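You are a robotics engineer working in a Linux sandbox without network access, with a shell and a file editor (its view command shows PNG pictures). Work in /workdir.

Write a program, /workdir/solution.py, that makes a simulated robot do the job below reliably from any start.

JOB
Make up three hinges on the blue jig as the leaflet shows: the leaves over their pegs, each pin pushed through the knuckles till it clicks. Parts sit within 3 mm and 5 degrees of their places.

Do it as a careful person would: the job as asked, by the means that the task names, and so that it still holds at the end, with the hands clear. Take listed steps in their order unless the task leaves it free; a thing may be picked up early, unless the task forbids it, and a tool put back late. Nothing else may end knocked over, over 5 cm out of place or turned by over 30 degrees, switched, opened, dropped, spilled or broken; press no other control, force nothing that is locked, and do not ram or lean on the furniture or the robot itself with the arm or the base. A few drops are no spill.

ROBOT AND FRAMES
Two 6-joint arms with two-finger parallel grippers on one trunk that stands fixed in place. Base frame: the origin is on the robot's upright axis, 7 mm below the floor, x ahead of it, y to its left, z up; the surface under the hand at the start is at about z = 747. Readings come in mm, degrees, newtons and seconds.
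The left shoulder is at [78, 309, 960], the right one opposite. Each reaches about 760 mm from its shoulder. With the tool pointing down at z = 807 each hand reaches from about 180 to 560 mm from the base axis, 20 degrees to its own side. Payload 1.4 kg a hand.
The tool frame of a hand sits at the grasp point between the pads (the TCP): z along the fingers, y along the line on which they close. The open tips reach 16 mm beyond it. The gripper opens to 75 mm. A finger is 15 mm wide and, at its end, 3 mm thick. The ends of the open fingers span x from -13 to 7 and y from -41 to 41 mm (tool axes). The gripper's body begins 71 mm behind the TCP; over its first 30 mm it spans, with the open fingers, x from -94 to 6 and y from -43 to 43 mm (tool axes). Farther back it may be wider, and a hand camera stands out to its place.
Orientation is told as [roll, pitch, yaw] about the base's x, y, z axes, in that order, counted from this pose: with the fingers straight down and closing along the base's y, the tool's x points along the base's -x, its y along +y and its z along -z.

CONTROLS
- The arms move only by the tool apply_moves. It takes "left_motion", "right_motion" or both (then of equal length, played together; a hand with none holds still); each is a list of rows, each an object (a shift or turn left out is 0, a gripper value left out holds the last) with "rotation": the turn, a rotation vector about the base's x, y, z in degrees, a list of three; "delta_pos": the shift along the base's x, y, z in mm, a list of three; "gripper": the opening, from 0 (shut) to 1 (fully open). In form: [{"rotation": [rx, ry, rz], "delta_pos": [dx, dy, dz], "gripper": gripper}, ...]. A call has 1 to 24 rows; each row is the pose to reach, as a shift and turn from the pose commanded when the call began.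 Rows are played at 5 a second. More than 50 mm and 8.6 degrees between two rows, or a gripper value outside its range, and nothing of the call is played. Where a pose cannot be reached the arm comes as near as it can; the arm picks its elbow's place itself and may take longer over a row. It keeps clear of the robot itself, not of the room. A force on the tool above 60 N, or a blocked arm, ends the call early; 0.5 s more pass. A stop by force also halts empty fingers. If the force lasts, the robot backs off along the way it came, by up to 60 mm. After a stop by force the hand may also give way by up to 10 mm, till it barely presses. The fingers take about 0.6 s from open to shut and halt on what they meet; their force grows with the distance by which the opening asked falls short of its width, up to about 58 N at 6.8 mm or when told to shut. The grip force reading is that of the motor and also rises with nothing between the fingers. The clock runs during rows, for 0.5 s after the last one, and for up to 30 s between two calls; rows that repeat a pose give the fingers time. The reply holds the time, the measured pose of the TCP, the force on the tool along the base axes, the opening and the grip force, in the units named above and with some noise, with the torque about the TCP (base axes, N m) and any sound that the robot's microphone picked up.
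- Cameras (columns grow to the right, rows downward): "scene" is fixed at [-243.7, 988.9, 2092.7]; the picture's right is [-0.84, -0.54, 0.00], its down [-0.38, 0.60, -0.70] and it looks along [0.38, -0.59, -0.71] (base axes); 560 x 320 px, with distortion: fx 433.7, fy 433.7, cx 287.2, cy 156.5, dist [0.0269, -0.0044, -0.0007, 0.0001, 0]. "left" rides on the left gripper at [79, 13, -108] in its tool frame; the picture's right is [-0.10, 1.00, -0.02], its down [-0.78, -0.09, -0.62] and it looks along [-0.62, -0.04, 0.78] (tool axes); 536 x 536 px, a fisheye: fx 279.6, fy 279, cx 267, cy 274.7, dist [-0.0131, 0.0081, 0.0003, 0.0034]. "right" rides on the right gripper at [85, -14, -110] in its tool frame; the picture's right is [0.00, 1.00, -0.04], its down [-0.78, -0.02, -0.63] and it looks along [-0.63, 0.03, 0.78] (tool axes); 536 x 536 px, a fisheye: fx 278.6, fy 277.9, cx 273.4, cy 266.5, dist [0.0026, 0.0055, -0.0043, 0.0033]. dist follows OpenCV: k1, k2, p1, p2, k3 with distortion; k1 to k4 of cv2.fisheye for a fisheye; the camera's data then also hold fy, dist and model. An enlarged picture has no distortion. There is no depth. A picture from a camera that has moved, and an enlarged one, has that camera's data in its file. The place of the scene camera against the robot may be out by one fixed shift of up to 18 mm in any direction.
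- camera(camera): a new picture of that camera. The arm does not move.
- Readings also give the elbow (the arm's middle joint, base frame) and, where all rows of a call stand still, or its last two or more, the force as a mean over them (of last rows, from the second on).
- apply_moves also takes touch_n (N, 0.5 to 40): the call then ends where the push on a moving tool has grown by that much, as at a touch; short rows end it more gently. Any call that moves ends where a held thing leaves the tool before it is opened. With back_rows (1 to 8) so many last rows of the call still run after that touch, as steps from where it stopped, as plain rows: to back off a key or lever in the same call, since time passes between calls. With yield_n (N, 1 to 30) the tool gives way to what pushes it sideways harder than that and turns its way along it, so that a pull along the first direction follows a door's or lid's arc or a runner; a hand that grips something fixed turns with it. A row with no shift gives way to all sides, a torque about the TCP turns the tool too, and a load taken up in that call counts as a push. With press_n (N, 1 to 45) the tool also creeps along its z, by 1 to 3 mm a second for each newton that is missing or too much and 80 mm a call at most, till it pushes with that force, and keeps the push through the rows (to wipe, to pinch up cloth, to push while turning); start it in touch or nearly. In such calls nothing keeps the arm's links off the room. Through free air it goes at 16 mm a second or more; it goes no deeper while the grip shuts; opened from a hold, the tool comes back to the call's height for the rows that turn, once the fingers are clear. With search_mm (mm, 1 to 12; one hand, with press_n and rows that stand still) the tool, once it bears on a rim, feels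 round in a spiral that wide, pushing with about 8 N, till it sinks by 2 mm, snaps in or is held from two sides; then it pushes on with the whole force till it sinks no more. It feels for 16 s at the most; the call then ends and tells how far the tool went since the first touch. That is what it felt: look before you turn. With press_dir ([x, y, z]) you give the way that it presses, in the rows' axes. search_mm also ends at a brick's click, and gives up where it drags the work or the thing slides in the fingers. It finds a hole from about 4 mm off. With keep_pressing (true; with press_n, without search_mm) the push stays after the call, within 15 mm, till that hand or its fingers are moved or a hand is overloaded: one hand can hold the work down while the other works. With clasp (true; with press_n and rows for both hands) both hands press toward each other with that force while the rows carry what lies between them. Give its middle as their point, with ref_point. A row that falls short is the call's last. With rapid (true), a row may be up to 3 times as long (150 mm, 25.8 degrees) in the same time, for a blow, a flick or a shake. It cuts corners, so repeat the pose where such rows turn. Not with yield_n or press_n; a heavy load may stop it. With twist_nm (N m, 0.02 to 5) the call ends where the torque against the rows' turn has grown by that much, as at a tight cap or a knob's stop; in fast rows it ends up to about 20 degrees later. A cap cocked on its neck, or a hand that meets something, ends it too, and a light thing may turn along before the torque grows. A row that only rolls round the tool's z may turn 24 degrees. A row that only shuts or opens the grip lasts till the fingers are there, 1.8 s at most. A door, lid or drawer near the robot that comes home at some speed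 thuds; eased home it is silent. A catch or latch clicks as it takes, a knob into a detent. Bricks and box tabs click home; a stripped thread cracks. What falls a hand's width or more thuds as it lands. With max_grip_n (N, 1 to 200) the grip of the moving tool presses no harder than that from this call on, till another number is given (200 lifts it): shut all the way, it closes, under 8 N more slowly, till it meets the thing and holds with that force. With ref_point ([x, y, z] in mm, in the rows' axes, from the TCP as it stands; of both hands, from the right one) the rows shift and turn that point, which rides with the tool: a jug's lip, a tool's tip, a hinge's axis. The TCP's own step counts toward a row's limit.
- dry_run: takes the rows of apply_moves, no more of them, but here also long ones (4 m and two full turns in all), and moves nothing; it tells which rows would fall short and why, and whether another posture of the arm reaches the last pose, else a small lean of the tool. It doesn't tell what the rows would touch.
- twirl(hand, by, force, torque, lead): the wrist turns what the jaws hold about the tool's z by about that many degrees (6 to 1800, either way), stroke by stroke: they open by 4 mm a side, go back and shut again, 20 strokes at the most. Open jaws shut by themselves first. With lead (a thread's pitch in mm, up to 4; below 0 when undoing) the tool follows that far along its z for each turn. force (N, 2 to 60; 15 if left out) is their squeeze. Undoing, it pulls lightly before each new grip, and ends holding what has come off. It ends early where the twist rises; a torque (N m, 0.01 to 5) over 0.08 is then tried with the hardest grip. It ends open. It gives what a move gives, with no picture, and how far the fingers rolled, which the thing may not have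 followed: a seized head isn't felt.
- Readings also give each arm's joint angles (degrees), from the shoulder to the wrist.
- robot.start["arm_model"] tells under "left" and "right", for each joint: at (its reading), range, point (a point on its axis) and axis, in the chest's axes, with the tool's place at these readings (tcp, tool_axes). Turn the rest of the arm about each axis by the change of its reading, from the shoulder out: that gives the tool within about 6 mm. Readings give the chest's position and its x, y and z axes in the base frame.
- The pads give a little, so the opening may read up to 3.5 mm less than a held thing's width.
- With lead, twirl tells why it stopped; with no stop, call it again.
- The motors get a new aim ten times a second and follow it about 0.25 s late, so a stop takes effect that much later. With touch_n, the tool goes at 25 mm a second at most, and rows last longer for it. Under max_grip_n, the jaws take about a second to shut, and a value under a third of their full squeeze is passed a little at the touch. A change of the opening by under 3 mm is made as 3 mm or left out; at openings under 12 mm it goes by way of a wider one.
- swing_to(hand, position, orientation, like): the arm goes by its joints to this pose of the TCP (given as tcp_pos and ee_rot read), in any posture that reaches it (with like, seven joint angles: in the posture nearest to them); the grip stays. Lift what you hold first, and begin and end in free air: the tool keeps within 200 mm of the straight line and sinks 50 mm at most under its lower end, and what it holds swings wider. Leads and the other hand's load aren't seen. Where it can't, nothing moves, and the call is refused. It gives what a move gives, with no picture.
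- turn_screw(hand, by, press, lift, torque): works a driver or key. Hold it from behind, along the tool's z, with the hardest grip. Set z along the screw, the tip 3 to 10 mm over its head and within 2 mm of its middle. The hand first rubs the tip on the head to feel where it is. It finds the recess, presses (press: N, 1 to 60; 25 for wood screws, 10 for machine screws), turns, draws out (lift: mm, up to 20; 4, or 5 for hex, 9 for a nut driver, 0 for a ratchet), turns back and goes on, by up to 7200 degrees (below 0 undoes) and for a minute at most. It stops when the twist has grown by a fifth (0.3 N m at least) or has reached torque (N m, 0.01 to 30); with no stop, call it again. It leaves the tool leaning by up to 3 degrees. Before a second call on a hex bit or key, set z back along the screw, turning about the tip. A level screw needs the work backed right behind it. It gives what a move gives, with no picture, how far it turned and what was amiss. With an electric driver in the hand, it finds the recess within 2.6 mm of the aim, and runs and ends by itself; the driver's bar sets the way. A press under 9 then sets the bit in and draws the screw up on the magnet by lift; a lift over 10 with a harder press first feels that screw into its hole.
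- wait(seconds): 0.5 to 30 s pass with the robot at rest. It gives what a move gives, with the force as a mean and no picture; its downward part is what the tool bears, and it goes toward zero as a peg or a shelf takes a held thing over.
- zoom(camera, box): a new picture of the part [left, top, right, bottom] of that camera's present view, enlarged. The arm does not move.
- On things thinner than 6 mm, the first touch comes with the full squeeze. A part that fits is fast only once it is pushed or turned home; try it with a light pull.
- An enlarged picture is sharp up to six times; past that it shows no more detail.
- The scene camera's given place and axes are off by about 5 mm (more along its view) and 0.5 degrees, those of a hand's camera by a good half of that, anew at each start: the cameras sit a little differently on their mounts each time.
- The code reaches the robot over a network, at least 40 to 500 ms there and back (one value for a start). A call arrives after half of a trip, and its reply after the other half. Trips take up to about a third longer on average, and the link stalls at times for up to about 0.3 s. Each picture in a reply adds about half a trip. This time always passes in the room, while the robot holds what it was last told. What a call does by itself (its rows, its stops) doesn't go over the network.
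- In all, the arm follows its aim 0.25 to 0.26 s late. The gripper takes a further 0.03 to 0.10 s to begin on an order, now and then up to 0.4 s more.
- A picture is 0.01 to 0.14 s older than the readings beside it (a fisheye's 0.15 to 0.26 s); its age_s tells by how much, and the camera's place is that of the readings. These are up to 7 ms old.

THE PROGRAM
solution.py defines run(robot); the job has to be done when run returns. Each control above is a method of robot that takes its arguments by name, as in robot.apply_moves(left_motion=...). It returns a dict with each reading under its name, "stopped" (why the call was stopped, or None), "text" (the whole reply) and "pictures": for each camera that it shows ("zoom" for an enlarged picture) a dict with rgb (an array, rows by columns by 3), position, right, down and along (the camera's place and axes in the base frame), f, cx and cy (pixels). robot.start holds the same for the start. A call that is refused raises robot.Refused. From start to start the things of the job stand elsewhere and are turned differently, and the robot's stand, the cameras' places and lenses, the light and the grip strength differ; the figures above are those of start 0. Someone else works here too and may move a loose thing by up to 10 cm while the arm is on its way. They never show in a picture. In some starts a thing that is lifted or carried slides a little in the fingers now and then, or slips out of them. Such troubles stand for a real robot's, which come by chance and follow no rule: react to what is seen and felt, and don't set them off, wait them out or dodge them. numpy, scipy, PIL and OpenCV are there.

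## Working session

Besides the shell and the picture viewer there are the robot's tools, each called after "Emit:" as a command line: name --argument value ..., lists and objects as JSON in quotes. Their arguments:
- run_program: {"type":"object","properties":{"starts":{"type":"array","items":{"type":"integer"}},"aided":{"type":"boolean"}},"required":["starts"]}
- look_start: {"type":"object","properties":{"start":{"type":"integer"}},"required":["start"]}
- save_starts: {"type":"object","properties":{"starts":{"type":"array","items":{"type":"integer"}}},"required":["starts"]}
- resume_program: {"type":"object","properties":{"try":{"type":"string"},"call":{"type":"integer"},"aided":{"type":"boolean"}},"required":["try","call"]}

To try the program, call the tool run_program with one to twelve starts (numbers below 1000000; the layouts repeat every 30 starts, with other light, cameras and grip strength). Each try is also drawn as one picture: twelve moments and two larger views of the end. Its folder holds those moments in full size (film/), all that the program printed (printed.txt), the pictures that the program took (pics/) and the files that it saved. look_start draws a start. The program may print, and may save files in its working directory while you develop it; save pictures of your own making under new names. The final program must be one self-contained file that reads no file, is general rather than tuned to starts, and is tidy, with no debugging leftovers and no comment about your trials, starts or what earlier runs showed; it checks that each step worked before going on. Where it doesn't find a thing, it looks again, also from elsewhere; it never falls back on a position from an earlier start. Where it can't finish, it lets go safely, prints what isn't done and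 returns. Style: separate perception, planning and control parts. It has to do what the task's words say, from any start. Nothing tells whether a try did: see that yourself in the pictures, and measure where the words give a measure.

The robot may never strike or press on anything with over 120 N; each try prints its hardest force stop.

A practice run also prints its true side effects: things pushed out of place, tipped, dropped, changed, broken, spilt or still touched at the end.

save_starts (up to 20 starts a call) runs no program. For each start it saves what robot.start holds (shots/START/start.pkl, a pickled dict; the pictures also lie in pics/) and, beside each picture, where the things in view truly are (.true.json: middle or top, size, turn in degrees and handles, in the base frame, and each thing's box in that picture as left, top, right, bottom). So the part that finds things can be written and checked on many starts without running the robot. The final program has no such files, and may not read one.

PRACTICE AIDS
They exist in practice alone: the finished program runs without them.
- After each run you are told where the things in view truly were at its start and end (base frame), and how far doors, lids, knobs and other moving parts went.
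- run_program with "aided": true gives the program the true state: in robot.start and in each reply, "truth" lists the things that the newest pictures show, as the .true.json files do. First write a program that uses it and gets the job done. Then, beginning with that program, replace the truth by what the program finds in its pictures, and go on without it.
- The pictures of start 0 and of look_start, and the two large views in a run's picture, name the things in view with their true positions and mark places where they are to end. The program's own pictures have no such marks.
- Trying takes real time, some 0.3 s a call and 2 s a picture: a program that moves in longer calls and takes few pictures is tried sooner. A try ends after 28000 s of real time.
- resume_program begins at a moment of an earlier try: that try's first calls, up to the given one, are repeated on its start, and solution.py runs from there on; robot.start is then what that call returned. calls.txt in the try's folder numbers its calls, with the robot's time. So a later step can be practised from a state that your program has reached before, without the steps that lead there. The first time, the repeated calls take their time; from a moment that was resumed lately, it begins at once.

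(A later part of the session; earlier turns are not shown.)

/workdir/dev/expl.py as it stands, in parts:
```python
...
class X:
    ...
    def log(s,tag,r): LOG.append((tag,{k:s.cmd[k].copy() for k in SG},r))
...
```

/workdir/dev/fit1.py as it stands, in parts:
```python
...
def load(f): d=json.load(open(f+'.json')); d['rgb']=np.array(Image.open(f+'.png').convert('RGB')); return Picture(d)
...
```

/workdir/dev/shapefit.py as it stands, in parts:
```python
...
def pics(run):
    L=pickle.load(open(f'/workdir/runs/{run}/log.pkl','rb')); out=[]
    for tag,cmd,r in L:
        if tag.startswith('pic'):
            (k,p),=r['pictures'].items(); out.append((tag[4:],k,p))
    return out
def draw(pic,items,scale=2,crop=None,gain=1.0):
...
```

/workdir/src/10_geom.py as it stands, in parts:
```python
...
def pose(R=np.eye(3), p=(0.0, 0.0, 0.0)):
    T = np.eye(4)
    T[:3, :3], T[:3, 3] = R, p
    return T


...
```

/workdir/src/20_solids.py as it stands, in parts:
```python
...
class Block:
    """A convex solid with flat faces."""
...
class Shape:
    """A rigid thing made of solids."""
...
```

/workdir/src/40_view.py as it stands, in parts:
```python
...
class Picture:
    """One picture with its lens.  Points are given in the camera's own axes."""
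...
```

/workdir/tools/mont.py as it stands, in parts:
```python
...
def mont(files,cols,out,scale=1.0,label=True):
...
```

Emit:
run_program --starts '[0,1,2,3,5,6,7,8,9,10,11,14]' --aided true

```text
start 0: the program ran to its end; ended at 82 s after 72 calls; force stops 0; side effects: none; picture: runs/008_start0/film.png
truly, at the start (base frame, mm): two-knuckle leaf middle [534.0, -256.0, 766.0], turned -93.0 degrees; one-knuckle leaf middle [530.0, 253.0, 766.0], turned -100.0 degrees; two-knuckle leaf middle [518.0, 323.0, 766.0], turned -83.0 degrees; one-knuckle leaf middle [554.0, -342.0, 766.0], turned -78.0 degrees; two-knuckle leaf middle [541.0, 184.0, 766.0], turned -89.0 degrees; one-knuckle leaf middle [555.0, -411.0, 766.0], turned -93.0 degrees; hinge pin middle [436.0, -270.0, 766.0], turned -89.0 degrees; hinge pin middle [437.0, -312.0, 766.0], turned -89.0 degrees; hinge pin middle [438.0, -354.0, 766.0], turned -89.0 degrees
truly, at the end (base frame, mm): two-knuckle leaf middle [534.0, -256.0, 766.0], turned -93.0 degrees; one-knuckle leaf middle [530.0, 253.0, 766.0], turned -100.0 degrees; two-knuckle leaf middle [518.0, 323.0, 766.0], turned -83.0 degrees; one-knuckle leaf middle [554.0, -342.0, 766.0], turned -78.0 degrees; two-knuckle leaf middle [541.0, 184.0, 766.0], turned -89.0 degrees; one-knuckle leaf middle [555.0, -411.0, 766.0], turned -93.0 degrees; hinge pin middle [436.0, -270.0, 766.0], turned -89.0 degrees; hinge pin middle [437.0, -312.0, 766.0], turned -89.0 degrees; hinge pin middle [438.0, -354.0, 766.0], turned -89.0 degrees

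start 1: the program ran to its end; ended at 78 s after 72 calls; force stops 0; side effects: none; picture: runs/008_start1/film.png
truly, at the start (base frame, mm): two-knuckle leaf middle [652.0, -389.0, 761.0], turned 87.0 degrees; one-knuckle leaf middle [645.0, -241.0, 761.0], turned -78.0 degrees; two-knuckle leaf middle [541.0, 267.0, 761.0], turned -78.0 degrees; one-knuckle leaf middle [658.0, -299.0, 761.0], turned -79.0 degrees; two-knuckle leaf middle [559.0, 209.0, 761.0], turned -79.0 degrees; one-knuckle leaf middle [525.0, 348.0, 761.0], turned 99.0 degrees; hinge pin middle [533.0, -267.0, 762.0], turned -78.0 degrees; hinge pin middle [542.0, -310.0, 762.0], turned -78.0 degrees; hinge pin middle [550.0, -352.0, 762.0], turned -78.0 degrees
truly, at the end (base frame, mm): two-knuckle leaf middle [652.0, -389.0, 761.0], turned 87.0 degrees; one-knuckle leaf middle [645.0, -241.0, 761.0], turned -78.0 degrees; two-knuckle leaf middle [541.0, 267.0, 761.0], turned -78.0 degrees; one-knuckle leaf middle [658.0, -299.0, 761.0], turned -79.0 degrees; two-knuckle leaf middle [559.0, 209.0, 761.0], turned -79.0 degrees; one-knuckle leaf middle [525.0, 348.0, 761.0], turned 99.0 degrees; hinge pin middle [533.0, -267.0, 762.0], turned -78.0 degrees; hinge pin middle [542.0, -310.0, 762.0], turned -78.0 degrees; hinge pin middle [550.0, -352.0, 762.0], turned -78.0 degrees

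start 2: the program ran to its end; ended at 93 s after 72 calls; force stops 0; side effects: none; picture: runs/008_start2/film.png
truly, at the start (base frame, mm): two-knuckle leaf middle [496.0, -286.0, 751.0], turned -107.0 degrees; one-knuckle leaf middle [585.0, 292.0, 751.0], turned -87.0 degrees; two-knuckle leaf middle [568.0, 213.0, 751.0], turned -99.0 degrees; one-knuckle leaf middle [485.0, -377.0, 751.0], turned -82.0 degrees; two-knuckle leaf middle [548.0, 145.0, 751.0], turned -92.0 degrees; one-knuckle leaf middle [468.0, -456.0, 751.0], turned -93.0 degrees; hinge pin middle [373.0, -285.0, 752.0], turned -99.0 degrees; hinge pin middle [367.0, -327.0, 752.0], turned -99.0 degrees; hinge pin middle [360.0, -370.0, 752.0], turned -99.0 degrees
truly, at the end (base frame, mm): two-knuckle leaf middle [496.0, -286.0, 751.0], turned -107.0 degrees; one-knuckle leaf middle [585.0, 292.0, 751.0], turned -87.0 degrees; two-knuckle leaf middle [568.0, 213.0, 751.0], turned -99.0 degrees; one-knuckle leaf middle [485.0, -377.0, 751.0], turned -82.0 degrees; two-knuckle leaf middle [548.0, 145.0, 751.0], turned -92.0 degrees; one-knuckle leaf middle [468.0, -456.0, 751.0], turned -93.0 degrees; hinge pin middle [373.0, -285.0, 752.0], turned -99.0 degrees; hinge pin middle [367.0, -327.0, 752.0], turned -99.0 degrees; hinge pin middle [360.0, -370.0, 752.0], turned -99.0 degrees

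start 3: the program ran to its end; ended at 84 s after 72 calls; force stops 0; side effects: none; picture: runs/008_start3/film.png
truly, at the start (base frame, mm): two-knuckle leaf middle [442.0, 485.0, 755.0], turned -73.0 degrees; one-knuckle leaf middle [576.0, -69.0, 755.0], turned -83.0 degrees; two-knuckle leaf middle [474.0, 430.0, 755.0], turned -79.0 degrees; one-knuckle leaf middle [582.0, -150.0, 755.0], turned -79.0 degrees; two-knuckle leaf middle [487.0, 359.0, 755.0], turned -79.0 degrees; one-knuckle leaf middle [595.0, -221.0, 755.0], turned -79.0 degrees; hinge pin middle [457.0, -105.0, 755.0], turned -79.0 degrees; hinge pin middle [465.0, -146.0, 755.0], turned -79.0 degrees; hinge pin middle [473.0, -189.0, 755.0], turned -79.0 degrees
truly, at the end (base frame, mm): two-knuckle leaf middle [442.0, 485.0, 755.0], turned -73.0 degrees; one-knuckle leaf middle [576.0, -69.0, 755.0], turned -83.0 degrees; two-knuckle leaf middle [474.0, 430.0, 755.0], turned -79.0 degrees; one-knuckle leaf middle [582.0, -150.0, 755.0], turned -79.0 degrees; two-knuckle leaf middle [487.0, 359.0, 755.0], turned -79.0 degrees; one-knuckle leaf middle [595.0, -221.0, 755.0], turned -79.0 degrees; hinge pin middle [457.0, -105.0, 755.0], turned -79.0 degrees; hinge pin middle [465.0, -146.0, 755.0], turned -79.0 degrees; hinge pin middle [473.0, -189.0, 755.0], turned -79.0 degrees

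start 5: the program ran to its end; ended at 77 s after 72 calls; force stops 0; side effects: none; picture: runs/008_start5/film.png
truly, at the start (base frame, mm): two-knuckle leaf middle [419.0, 527.0, 769.0], turned -76.0 degrees; one-knuckle leaf middle [426.0, 457.0, 769.0], turned -67.0 degrees; two-knuckle leaf middle [561.0, -54.0, 769.0], turned -72.0 degrees; one-knuckle leaf middle [574.0, -119.0, 769.0], turned -74.0 degrees; two-knuckle leaf middle [442.0, 388.0, 769.0], turned -76.0 degrees; one-knuckle leaf middle [596.0, -185.0, 769.0], turned -76.0 degrees; hinge pin middle [450.0, -74.0, 770.0], turned -76.0 degrees; hinge pin middle [461.0, -119.0, 770.0], turned -76.0 degrees; hinge pin middle [473.0, -164.0, 770.0], turned -76.0 degrees; hinge leaflet middle [655.0, 252.0, 876.0], turned -77.0 degrees
truly, at the end (base frame, mm): two-knuckle leaf middle [419.0, 527.0, 769.0], turned -76.0 degrees; one-knuckle leaf middle [426.0, 457.0, 769.0], turned -67.0 degrees; two-knuckle leaf middle [561.0, -54.0, 769.0], turned -72.0 degrees; one-knuckle leaf middle [574.0, -119.0, 769.0], turned -74.0 degrees; two-knuckle leaf middle [442.0, 388.0, 769.0], turned -76.0 degrees; one-knuckle leaf middle [596.0, -185.0, 769.0], turned -76.0 degrees; hinge pin middle [450.0, -74.0, 770.0], turned -76.0 degrees; hinge pin middle [461.0, -119.0, 770.0], turned -76.0 degrees; hinge pin middle [473.0, -164.0, 770.0], turned -76.0 degrees; hinge leaflet middle [655.0, 252.0, 876.0], turned -77.0 degrees

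start 6: the program ran to its end; ended at 86 s after 72 calls; force stops 0; side effects: none; picture: runs/008_start6/film.png
truly, at the start (base frame, mm): two-knuckle leaf middle [523.0, 383.0, 761.0], turned -92.0 degrees; one-knuckle leaf middle [541.0, 298.0, 761.0], turned -82.0 degrees; two-knuckle leaf middle [581.0, -283.0, 761.0], turned 84.0 degrees; one-knuckle leaf middle [576.0, -358.0, 761.0], turned 91.0 degrees; two-knuckle leaf middle [560.0, -216.0, 761.0], turned 78.0 degrees; one-knuckle leaf middle [531.0, 231.0, 761.0], turned 101.0 degrees; hinge pin middle [450.0, -217.0, 762.0], turned -87.0 degrees; hinge pin middle [453.0, -260.0, 762.0], turned -87.0 degrees; hinge pin middle [455.0, -304.0, 762.0], turned -87.0 degrees
truly, at the end (base frame, mm): two-knuckle leaf middle [523.0, 383.0, 761.0], turned -92.0 degrees; one-knuckle leaf middle [541.0, 298.0, 761.0], turned -82.0 degrees; two-knuckle leaf middle [581.0, -283.0, 761.0], turned 84.0 degrees; one-knuckle leaf middle [576.0, -358.0, 761.0], turned 91.0 degrees; two-knuckle leaf middle [560.0, -216.0, 761.0], turned 78.0 degrees; one-knuckle leaf middle [531.0, 231.0, 761.0], turned 101.0 degrees; hinge pin middle [450.0, -217.0, 762.0], turned -87.0 degrees; hinge pin middle [453.0, -260.0, 762.0], turned -87.0 degrees; hinge pin middle [455.0, -304.0, 762.0], turned -87.0 degrees

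start 7: the program ran to its end; ended at 86 s after 72 calls; force stops 0; side effects: none; picture: runs/008_start7/film.png
truly, at the start (base frame, mm): two-knuckle leaf middle [580.0, 214.0, 749.0], turned -98.0 degrees; one-knuckle leaf middle [536.0, -364.0, 749.0], turned -94.0 degrees; two-knuckle leaf middle [569.0, 153.0, 749.0], turned -94.0 degrees; one-knuckle leaf middle [543.0, -429.0, 749.0], turned -85.0 degrees; two-knuckle leaf middle [574.0, 90.0, 749.0], turned -96.0 degrees; one-knuckle leaf middle [527.0, -508.0, 749.0], turned -94.0 degrees; hinge pin middle [421.0, -359.0, 750.0], turned -94.0 degrees; hinge pin middle [418.0, -404.0, 750.0], turned -94.0 degrees; hinge pin middle [416.0, -448.0, 750.0], turned -94.0 degrees
truly, at the end (base frame, mm): two-knuckle leaf middle [580.0, 214.0, 749.0], turned -98.0 degrees; one-knuckle leaf middle [536.0, -364.0, 749.0], turned -94.0 degrees; two-knuckle leaf middle [569.0, 153.0, 749.0], turned -94.0 degrees; one-knuckle leaf middle [543.0, -429.0, 749.0], turned -85.0 degrees; two-knuckle leaf middle [574.0, 90.0, 749.0], turned -96.0 degrees; one-knuckle leaf middle [527.0, -508.0, 749.0], turned -94.0 degrees; hinge pin middle [421.0, -359.0, 750.0], turned -94.0 degrees; hinge pin middle [418.0, -404.0, 750.0], turned -94.0 degrees; hinge pin middle [416.0, -448.0, 750.0], turned -94.0 degrees

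start 8: the program ran to its end; ended at 78 s after 72 calls; force stops 0; side effects: none; picture: runs/008_start8/film.png
truly, at the start (base frame, mm): two-knuckle leaf middle [624.0, -131.0, 750.0], turned -67.0 degrees; one-knuckle leaf middle [514.0, 433.0, 750.0], turned -97.0 degrees; two-knuckle leaf middle [530.0, 361.0, 750.0], turned -77.0 degrees; one-knuckle leaf middle [647.0, -206.0, 750.0], turned -89.0 degrees; two-knuckle leaf middle [534.0, 292.0, 750.0], turned -78.0 degrees; one-knuckle leaf middle [660.0, -284.0, 750.0], turned -78.0 degrees; hinge pin middle [517.0, -169.0, 751.0], turned -78.0 degrees; hinge pin middle [527.0, -214.0, 751.0], turned -78.0 degrees; hinge pin middle [536.0, -259.0, 751.0], turned -78.0 degrees
truly, at the end (base frame, mm): two-knuckle leaf middle [624.0, -131.0, 750.0], turned -67.0 degrees; one-knuckle leaf middle [514.0, 433.0, 750.0], turned -97.0 degrees; two-knuckle leaf middle [530.0, 361.0, 750.0], turned -77.0 degrees; one-knuckle leaf middle [647.0, -206.0, 750.0], turned -89.0 degrees; two-knuckle leaf middle [534.0, 292.0, 750.0], turned -78.0 degrees; one-knuckle leaf middle [660.0, -284.0, 750.0], turned -78.0 degrees; hinge pin middle [517.0, -169.0, 751.0], turned -78.0 degrees; hinge pin middle [527.0, -214.0, 751.0], turned -78.0 degrees; hinge pin middle [536.0, -259.0, 751.0], turned -78.0 degrees

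start 9: the program ran to its end; ended at 86 s after 72 calls; force stops 0; side effects: none; picture: runs/008_start9/film.png
truly, at the start (base frame, mm): two-knuckle leaf middle [497.0, 329.0, 764.0], turned -78.0 degrees; one-knuckle leaf middle [534.0, 199.0, 764.0], turned -85.0 degrees; two-knuckle leaf middle [523.0, 260.0, 764.0], turned -83.0 degrees; one-knuckle leaf middle [636.0, -318.0, 764.0], turned -78.0 degrees; two-knuckle leaf middle [645.0, -398.0, 764.0], turned -70.0 degrees; one-knuckle leaf middle [624.0, -236.0, 764.0], turned -91.0 degrees; hinge pin middle [509.0, -273.0, 765.0], turned -78.0 degrees; hinge pin middle [519.0, -318.0, 765.0], turned -78.0 degrees; hinge pin middle [528.0, -361.0, 765.0], turned -78.0 degrees
truly, at the end (base frame, mm): two-knuckle leaf middle [497.0, 329.0, 764.0], turned -78.0 degrees; one-knuckle leaf middle [534.0, 199.0, 764.0], turned -85.0 degrees; two-knuckle leaf middle [523.0, 260.0, 764.0], turned -83.0 degrees; one-knuckle leaf middle [636.0, -318.0, 764.0], turned -78.0 degrees; two-knuckle leaf middle [645.0, -398.0, 764.0], turned -70.0 degrees; one-knuckle leaf middle [624.0, -236.0, 764.0], turned -91.0 degrees; hinge pin middle [509.0, -273.0, 765.0], turned -78.0 degrees; hinge pin middle [519.0, -318.0, 765.0], turned -78.0 degrees; hinge pin middle [528.0, -361.0, 765.0], turned -78.0 degrees

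start 10: the program ran to its end; ended at 82 s after 72 calls; force stops 0; side effects: none; picture: runs/008_start10/film.png
truly, at the start (base frame, mm): two-knuckle leaf middle [644.0, -328.0, 756.0], turned -69.0 degrees; one-knuckle leaf middle [641.0, -234.0, 756.0], turned -90.0 degrees; two-knuckle leaf middle [553.0, 258.0, 756.0], turned -87.0 degrees; one-knuckle leaf middle [532.0, 348.0, 756.0], turned -95.0 degrees; two-knuckle leaf middle [553.0, 189.0, 756.0], turned -80.0 degrees; one-knuckle leaf middle [657.0, -392.0, 756.0], turned -80.0 degrees; hinge pin middle [520.0, -274.0, 756.0], turned -80.0 degrees; hinge pin middle [527.0, -316.0, 756.0], turned -80.0 degrees; hinge pin middle [528.0, -351.0, 756.0], turned -78.0 degrees
truly, at the end (base frame, mm): two-knuckle leaf middle [644.0, -328.0, 756.0], turned -69.0 degrees; one-knuckle leaf middle [641.0, -234.0, 756.0], turned -90.0 degrees; two-knuckle leaf middle [553.0, 258.0, 756.0], turned -87.0 degrees; one-knuckle leaf middle [532.0, 348.0, 756.0], turned -95.0 degrees; two-knuckle leaf middle [553.0, 189.0, 756.0], turned -80.0 degrees; one-knuckle leaf middle [657.0, -392.0, 756.0], turned -80.0 degrees; hinge pin middle [520.0, -274.0, 756.0], turned -80.0 degrees; hinge pin middle [527.0, -316.0, 756.0], turned -80.0 degrees; hinge pin middle [528.0, -351.0, 756.0], turned -78.0 degrees

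start 11: the program ran to its end; ended at 101 s after 72 calls; force stops 0; side effects: none; picture: runs/008_start11/film.png
truly, at the start (base frame, mm): two-knuckle leaf middle [454.0, 476.0, 755.0], turned -60.0 degrees; one-knuckle leaf middle [596.0, -84.0, 755.0], turned -82.0 degrees; two-knuckle leaf middle [639.0, -233.0, 755.0], turned 88.0 degrees; one-knuckle leaf middle [455.0, 403.0, 755.0], turned -67.0 degrees; two-knuckle leaf middle [479.0, 339.0, 755.0], turned -76.0 degrees; one-knuckle leaf middle [601.0, -152.0, 755.0], turned 113.0 degrees; hinge pin middle [480.0, -125.0, 755.0], turned -76.0 degrees; hinge pin middle [490.0, -167.0, 755.0], turned -76.0 degrees; hinge pin middle [501.0, -208.0, 755.0], turned -76.0 degrees
truly, at the end (base frame, mm): two-knuckle leaf middle [454.0, 476.0, 755.0], turned -60.0 degrees; one-knuckle leaf middle [596.0, -84.0, 755.0], turned -82.0 degrees; two-knuckle leaf middle [639.0, -233.0, 755.0], turned 88.0 degrees; one-knuckle leaf middle [455.0, 403.0, 755.0], turned -67.0 degrees; two-knuckle leaf middle [479.0, 339.0, 755.0], turned -76.0 degrees; one-knuckle leaf middle [601.0, -152.0, 755.0], turned 113.0 degrees; hinge pin middle [480.0, -125.0, 755.0], turned -76.0 degrees; hinge pin middle [490.0, -167.0, 755.0], turned -76.0 degrees; hinge pin middle [501.0, -208.0, 755.0], turned -76.0 degrees

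start 14: the program ran to its end; ended at 88 s after 72 calls; force stops 0; side effects: none; picture: runs/008_start14/film.png
truly, at the start (base frame, mm): two-knuckle leaf middle [584.0, 187.0, 757.0], turned -117.0 degrees; one-knuckle leaf middle [450.0, -394.0, 757.0], turned -92.0 degrees; two-knuckle leaf middle [576.0, 97.0, 757.0], turned -103.0 degrees; one-knuckle leaf middle [555.0, 15.0, 757.0], turned 79.0 degrees; two-knuckle leaf middle [437.0, -546.0, 757.0], turned -84.0 degrees; one-knuckle leaf middle [437.0, -460.0, 757.0], turned 86.0 degrees; hinge pin middle [344.0, -386.0, 757.0], turned -103.0 degrees; hinge pin middle [335.0, -427.0, 757.0], turned -103.0 degrees; hinge pin middle [325.0, -467.0, 757.0], turned -103.0 degrees
truly, at the end (base frame, mm): two-knuckle leaf middle [584.0, 187.0, 757.0], turned -117.0 degrees; one-knuckle leaf middle [450.0, -394.0, 757.0], turned -92.0 degrees; two-knuckle leaf middle [576.0, 97.0, 757.0], turned -103.0 degrees; one-knuckle leaf middle [555.0, 15.0, 757.0], turned 79.0 degrees; two-knuckle leaf middle [437.0, -546.0, 757.0], turned -84.0 degrees; one-knuckle leaf middle [437.0, -460.0, 757.0], turned 86.0 degrees; hinge pin middle [344.0, -386.0, 757.0], turned -103.0 degrees; hinge pin middle [335.0, -427.0, 757.0], turned -103.0 degrees; hinge pin middle [325.0, -467.0, 757.0], turned -103.0 degrees; hinge leaflet middle [683.0, -299.0, 868.0], turned -88.0 degrees
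```

```bash
cd /workdir; df -h /workdir | tail -1; du -sh runs; cat > /tmp/a.py <<'E'
exec(open('/workdir/dev/shapefit.py').read())
S=[0,1,2,3,5,6,7,8,9,10,11,14]; A=[];B=[]
for s in S:
    P=pics(f'008_start{s}')
    if s==0: print([(i,a[0],b[0]) for i,(a,b,c) in enumerate(P)])
    A.append(P[-1][2]['rgb'][:,110:450])
    r=[p for a,k,p in P if k=='right']; l=[p for a,k,p in P if k=='left']
    B+=[r[1]['rgb'][:270],l[1]['rgb'][:270]]
mont(A,6,'/tmp/m.png',0.95); mont(B,4,'/tmp/m2.png',0.9)
E
python3 /tmp/a.py
```

```text
/dev/vda        252G  2.1G   80G   3% /
738M	runs
[(0, 'l', 'l'), (1, 'l', 'l'), (2, 'l', 'l'), (3, 'l', 'z'), (4, 'l', 'l'), (5, 'l', 'z'), (6, 'l', 'l'), (7, 'l', 'l'), (8, 'l', 'l'), (9, 'l', 'l'), (10, 'l', 'l'), (11, 'l', 'l'), (12, 'l', 'l'), (13, 'l', 'l'), (14, 'l', 'z'), (15, 'l', 'l'), (16, 'l', 'z'), (17, 'l', 'l'), (18, 'r', 'r'), (19, 'r', 'r'), (20, 'r', 'r'), (21, 'r', 'z'), (22, 'r', 'r'), (23, 'r', 'z'), (24, 'r', 'r'), (25, 'r', 'r'), (26, 'r', 'r'), (27, 'r', 'r'), (28, 'r', 'r'), (29, 'r', 'r'), (30, 'r', 'r'), (31, 'r', 'r'), (32, 'r', 'z'), (33, 'r', 'r'), (34, 'r', 'z'), (35, 'r', 'r'), (36, 'r', 'r'), (37, 'r', 'z'), (38, 'r', 'r'), (39, 's', 's'), (40, 's', 'z')]
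```

View /tmp/m.png

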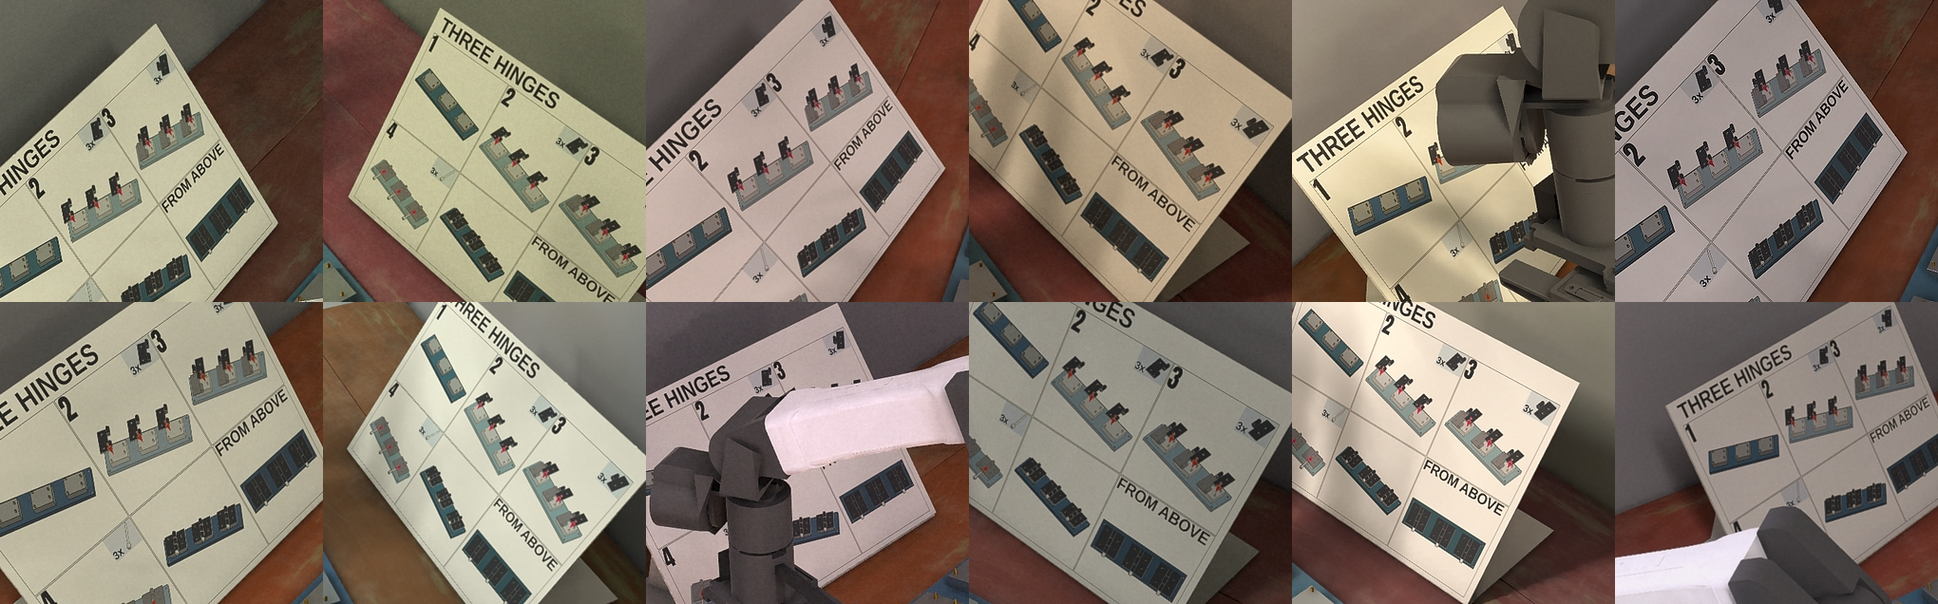

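View /tmp/m2.png

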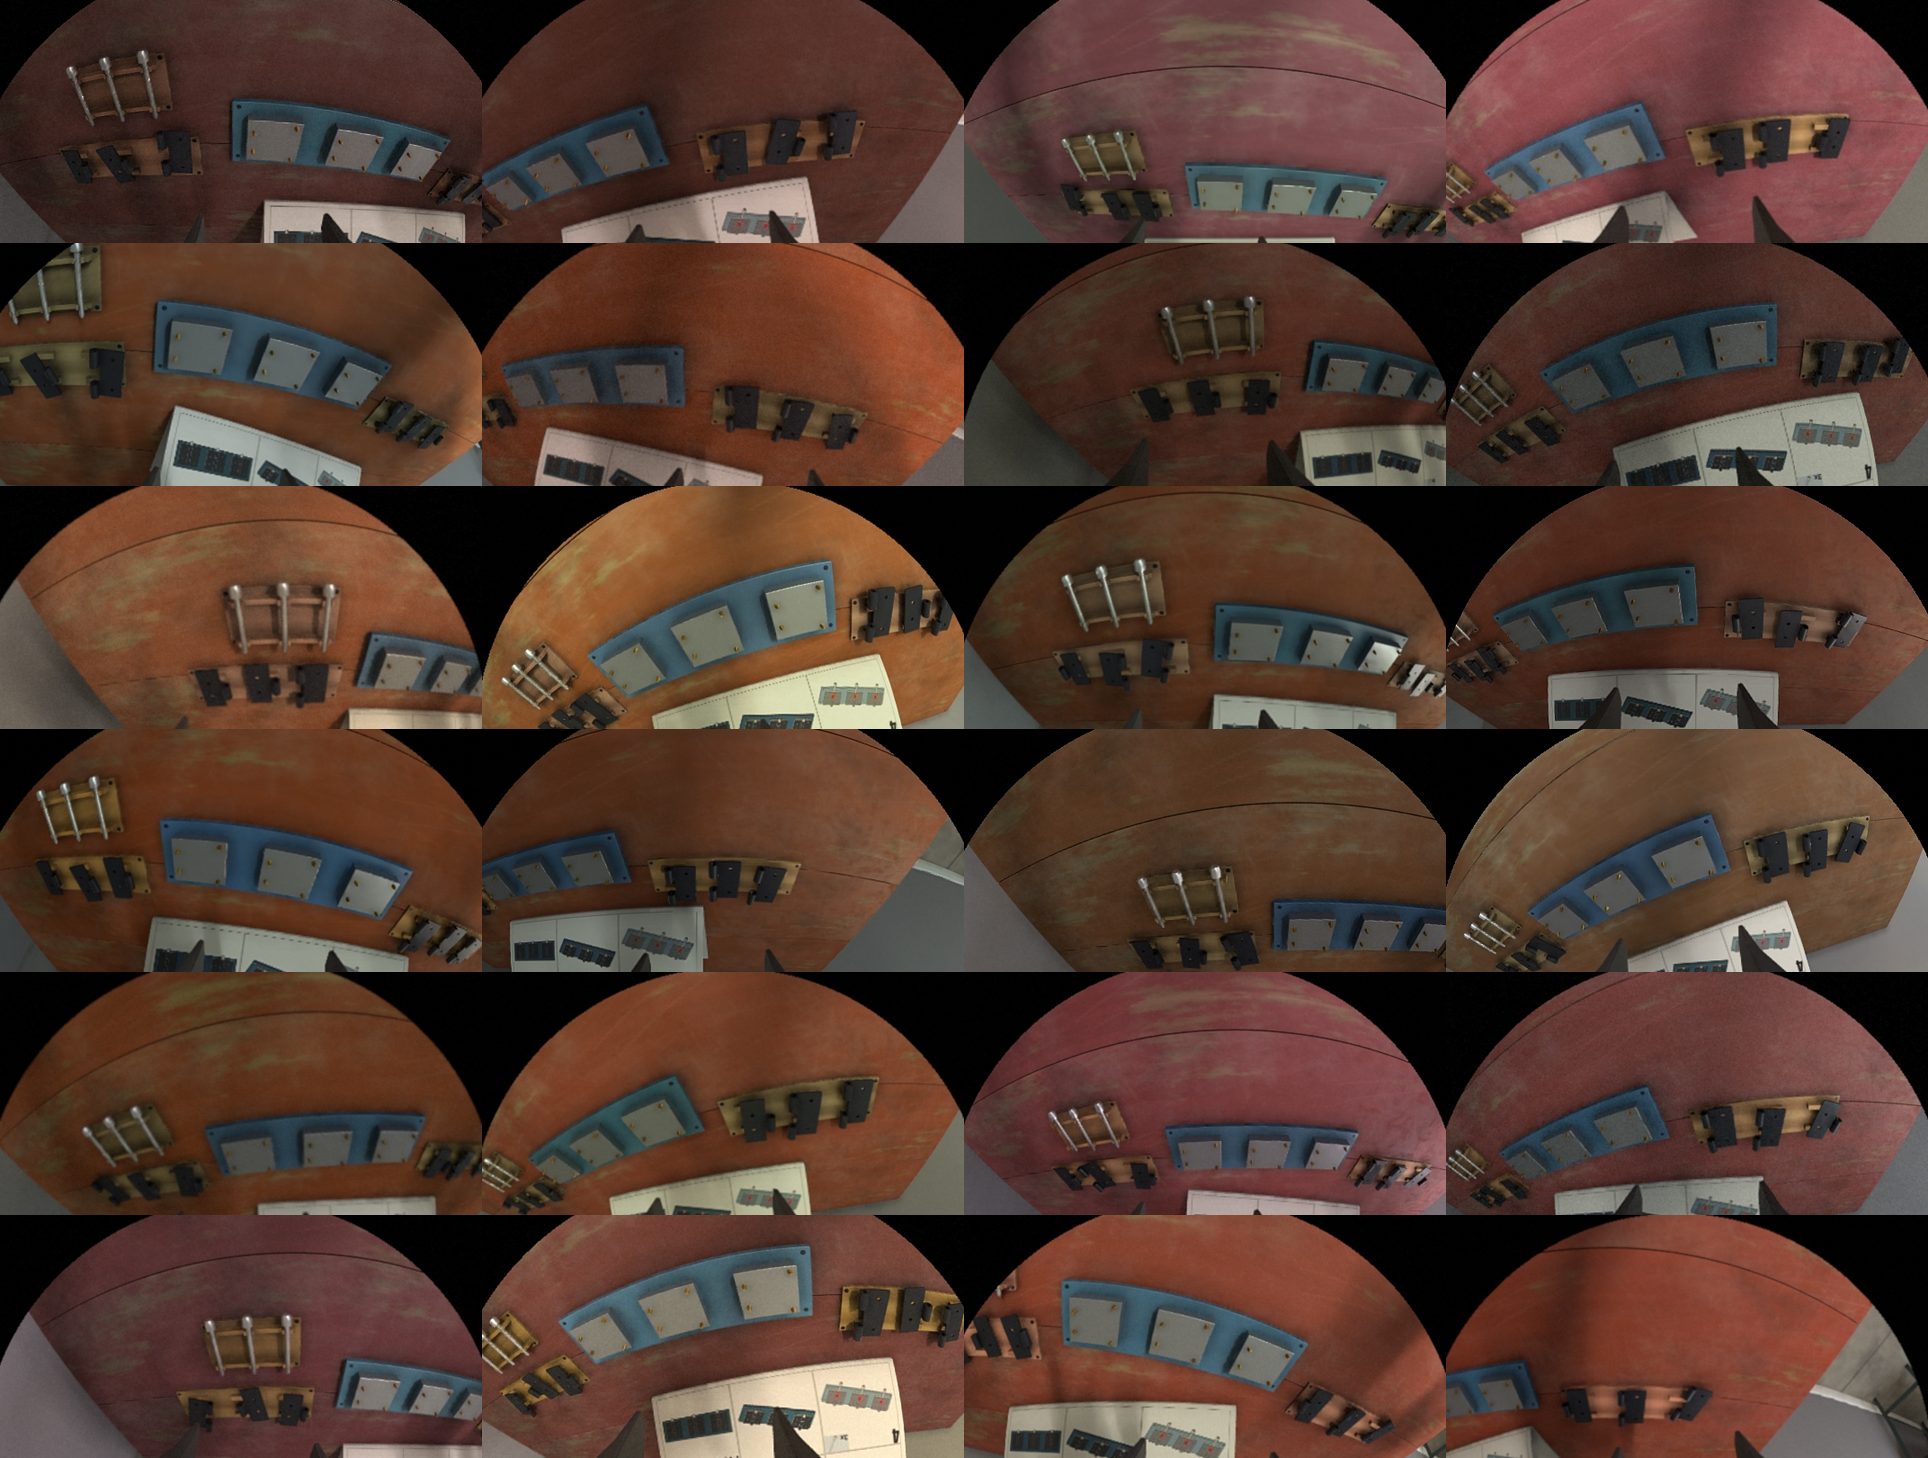

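```bash
cd /workdir; cat > dev/fit2.py <<'E'
exec(open('/workdir/dev/shapefit.py').read())
def rpose(r,side): return pose(Rotation.from_euler('xyz',r[side+'_ee_rot'],degrees=True).as_matrix()@FINGERS_DOWN,r[side+'_tcp_pos'])
def shots(run):
    L=pickle.load(open(f'/workdir/runs/{run}/log.pkl','rb')); out=[]; last={}
    for tag,cmd,r in L:
        for s in SIDES:
            if s+'_tcp_pos' in r: last[s]=r
        if tag.startswith('pic') and tag[4:] in SIDES:
            (k,p),=r['pictures'].items(); s=tag[4:]
            out.append(dict(side=s,kind=k,data=p,tool=rpose(last[s],s),gap=last[s][s+'_finger_gap'],cmd=cmd[s],truth=L[0][2].get('truth')))
    return out
def fingers(p,gap):
    S=[]
    for g in (-1,1):
        y=gap/2+p['dy']
        S.append(Block([(x,g*(y+t),z) for x,t,z in [(p['x0'],0,16),(6,0,16),(p['x0'],p['t0'],16),(6,p['t0'],16),(p['x2'],p['i1'],2),(6,p['i1'],2),(p['x2'],p['t1'],2),(6,p['t1'],2)]]))
    return Shape(S,.5)
FP=dict(dy=0,x0=-1,t0=2.5,x2=-14,t1=6,i1=0)
if __name__=='__main__':
    ims=[]
    for s in (5,11):
        H=shots(f'008_start{s}')
        for i in (3,5,23):
            h=H[i]; pc=Picture(h['data']); print(h['gap'],pc.focal,(inv(h['tool'])@pc.read_pose)[:3,3])
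            ims.append(draw(pc,[(fingers(FP,h['gap']),inv(pc.read_pose)@h['tool'])],1.2,gain=2))
    mont(ims,3,'/tmp/m.png')
E
python3 dev/fit2.py
```

```text
75.0 [695.4 695.4] [  82.93   12.68 -110.97]
18.7 [1415.2 1415.2] [  82.83   12.92 -111.05]
18.9 [1554.6 1554.6] [  81.25  -13.66 -106.78]
75.0 [797.8 797.8] [  79.33    9.07 -109.72]
18.5 [1602.6 1602.6] [  79.2     9.24 -109.37]
19.2 [1466.7 1466.7] [  81.87  -12.6  -108.06]
```

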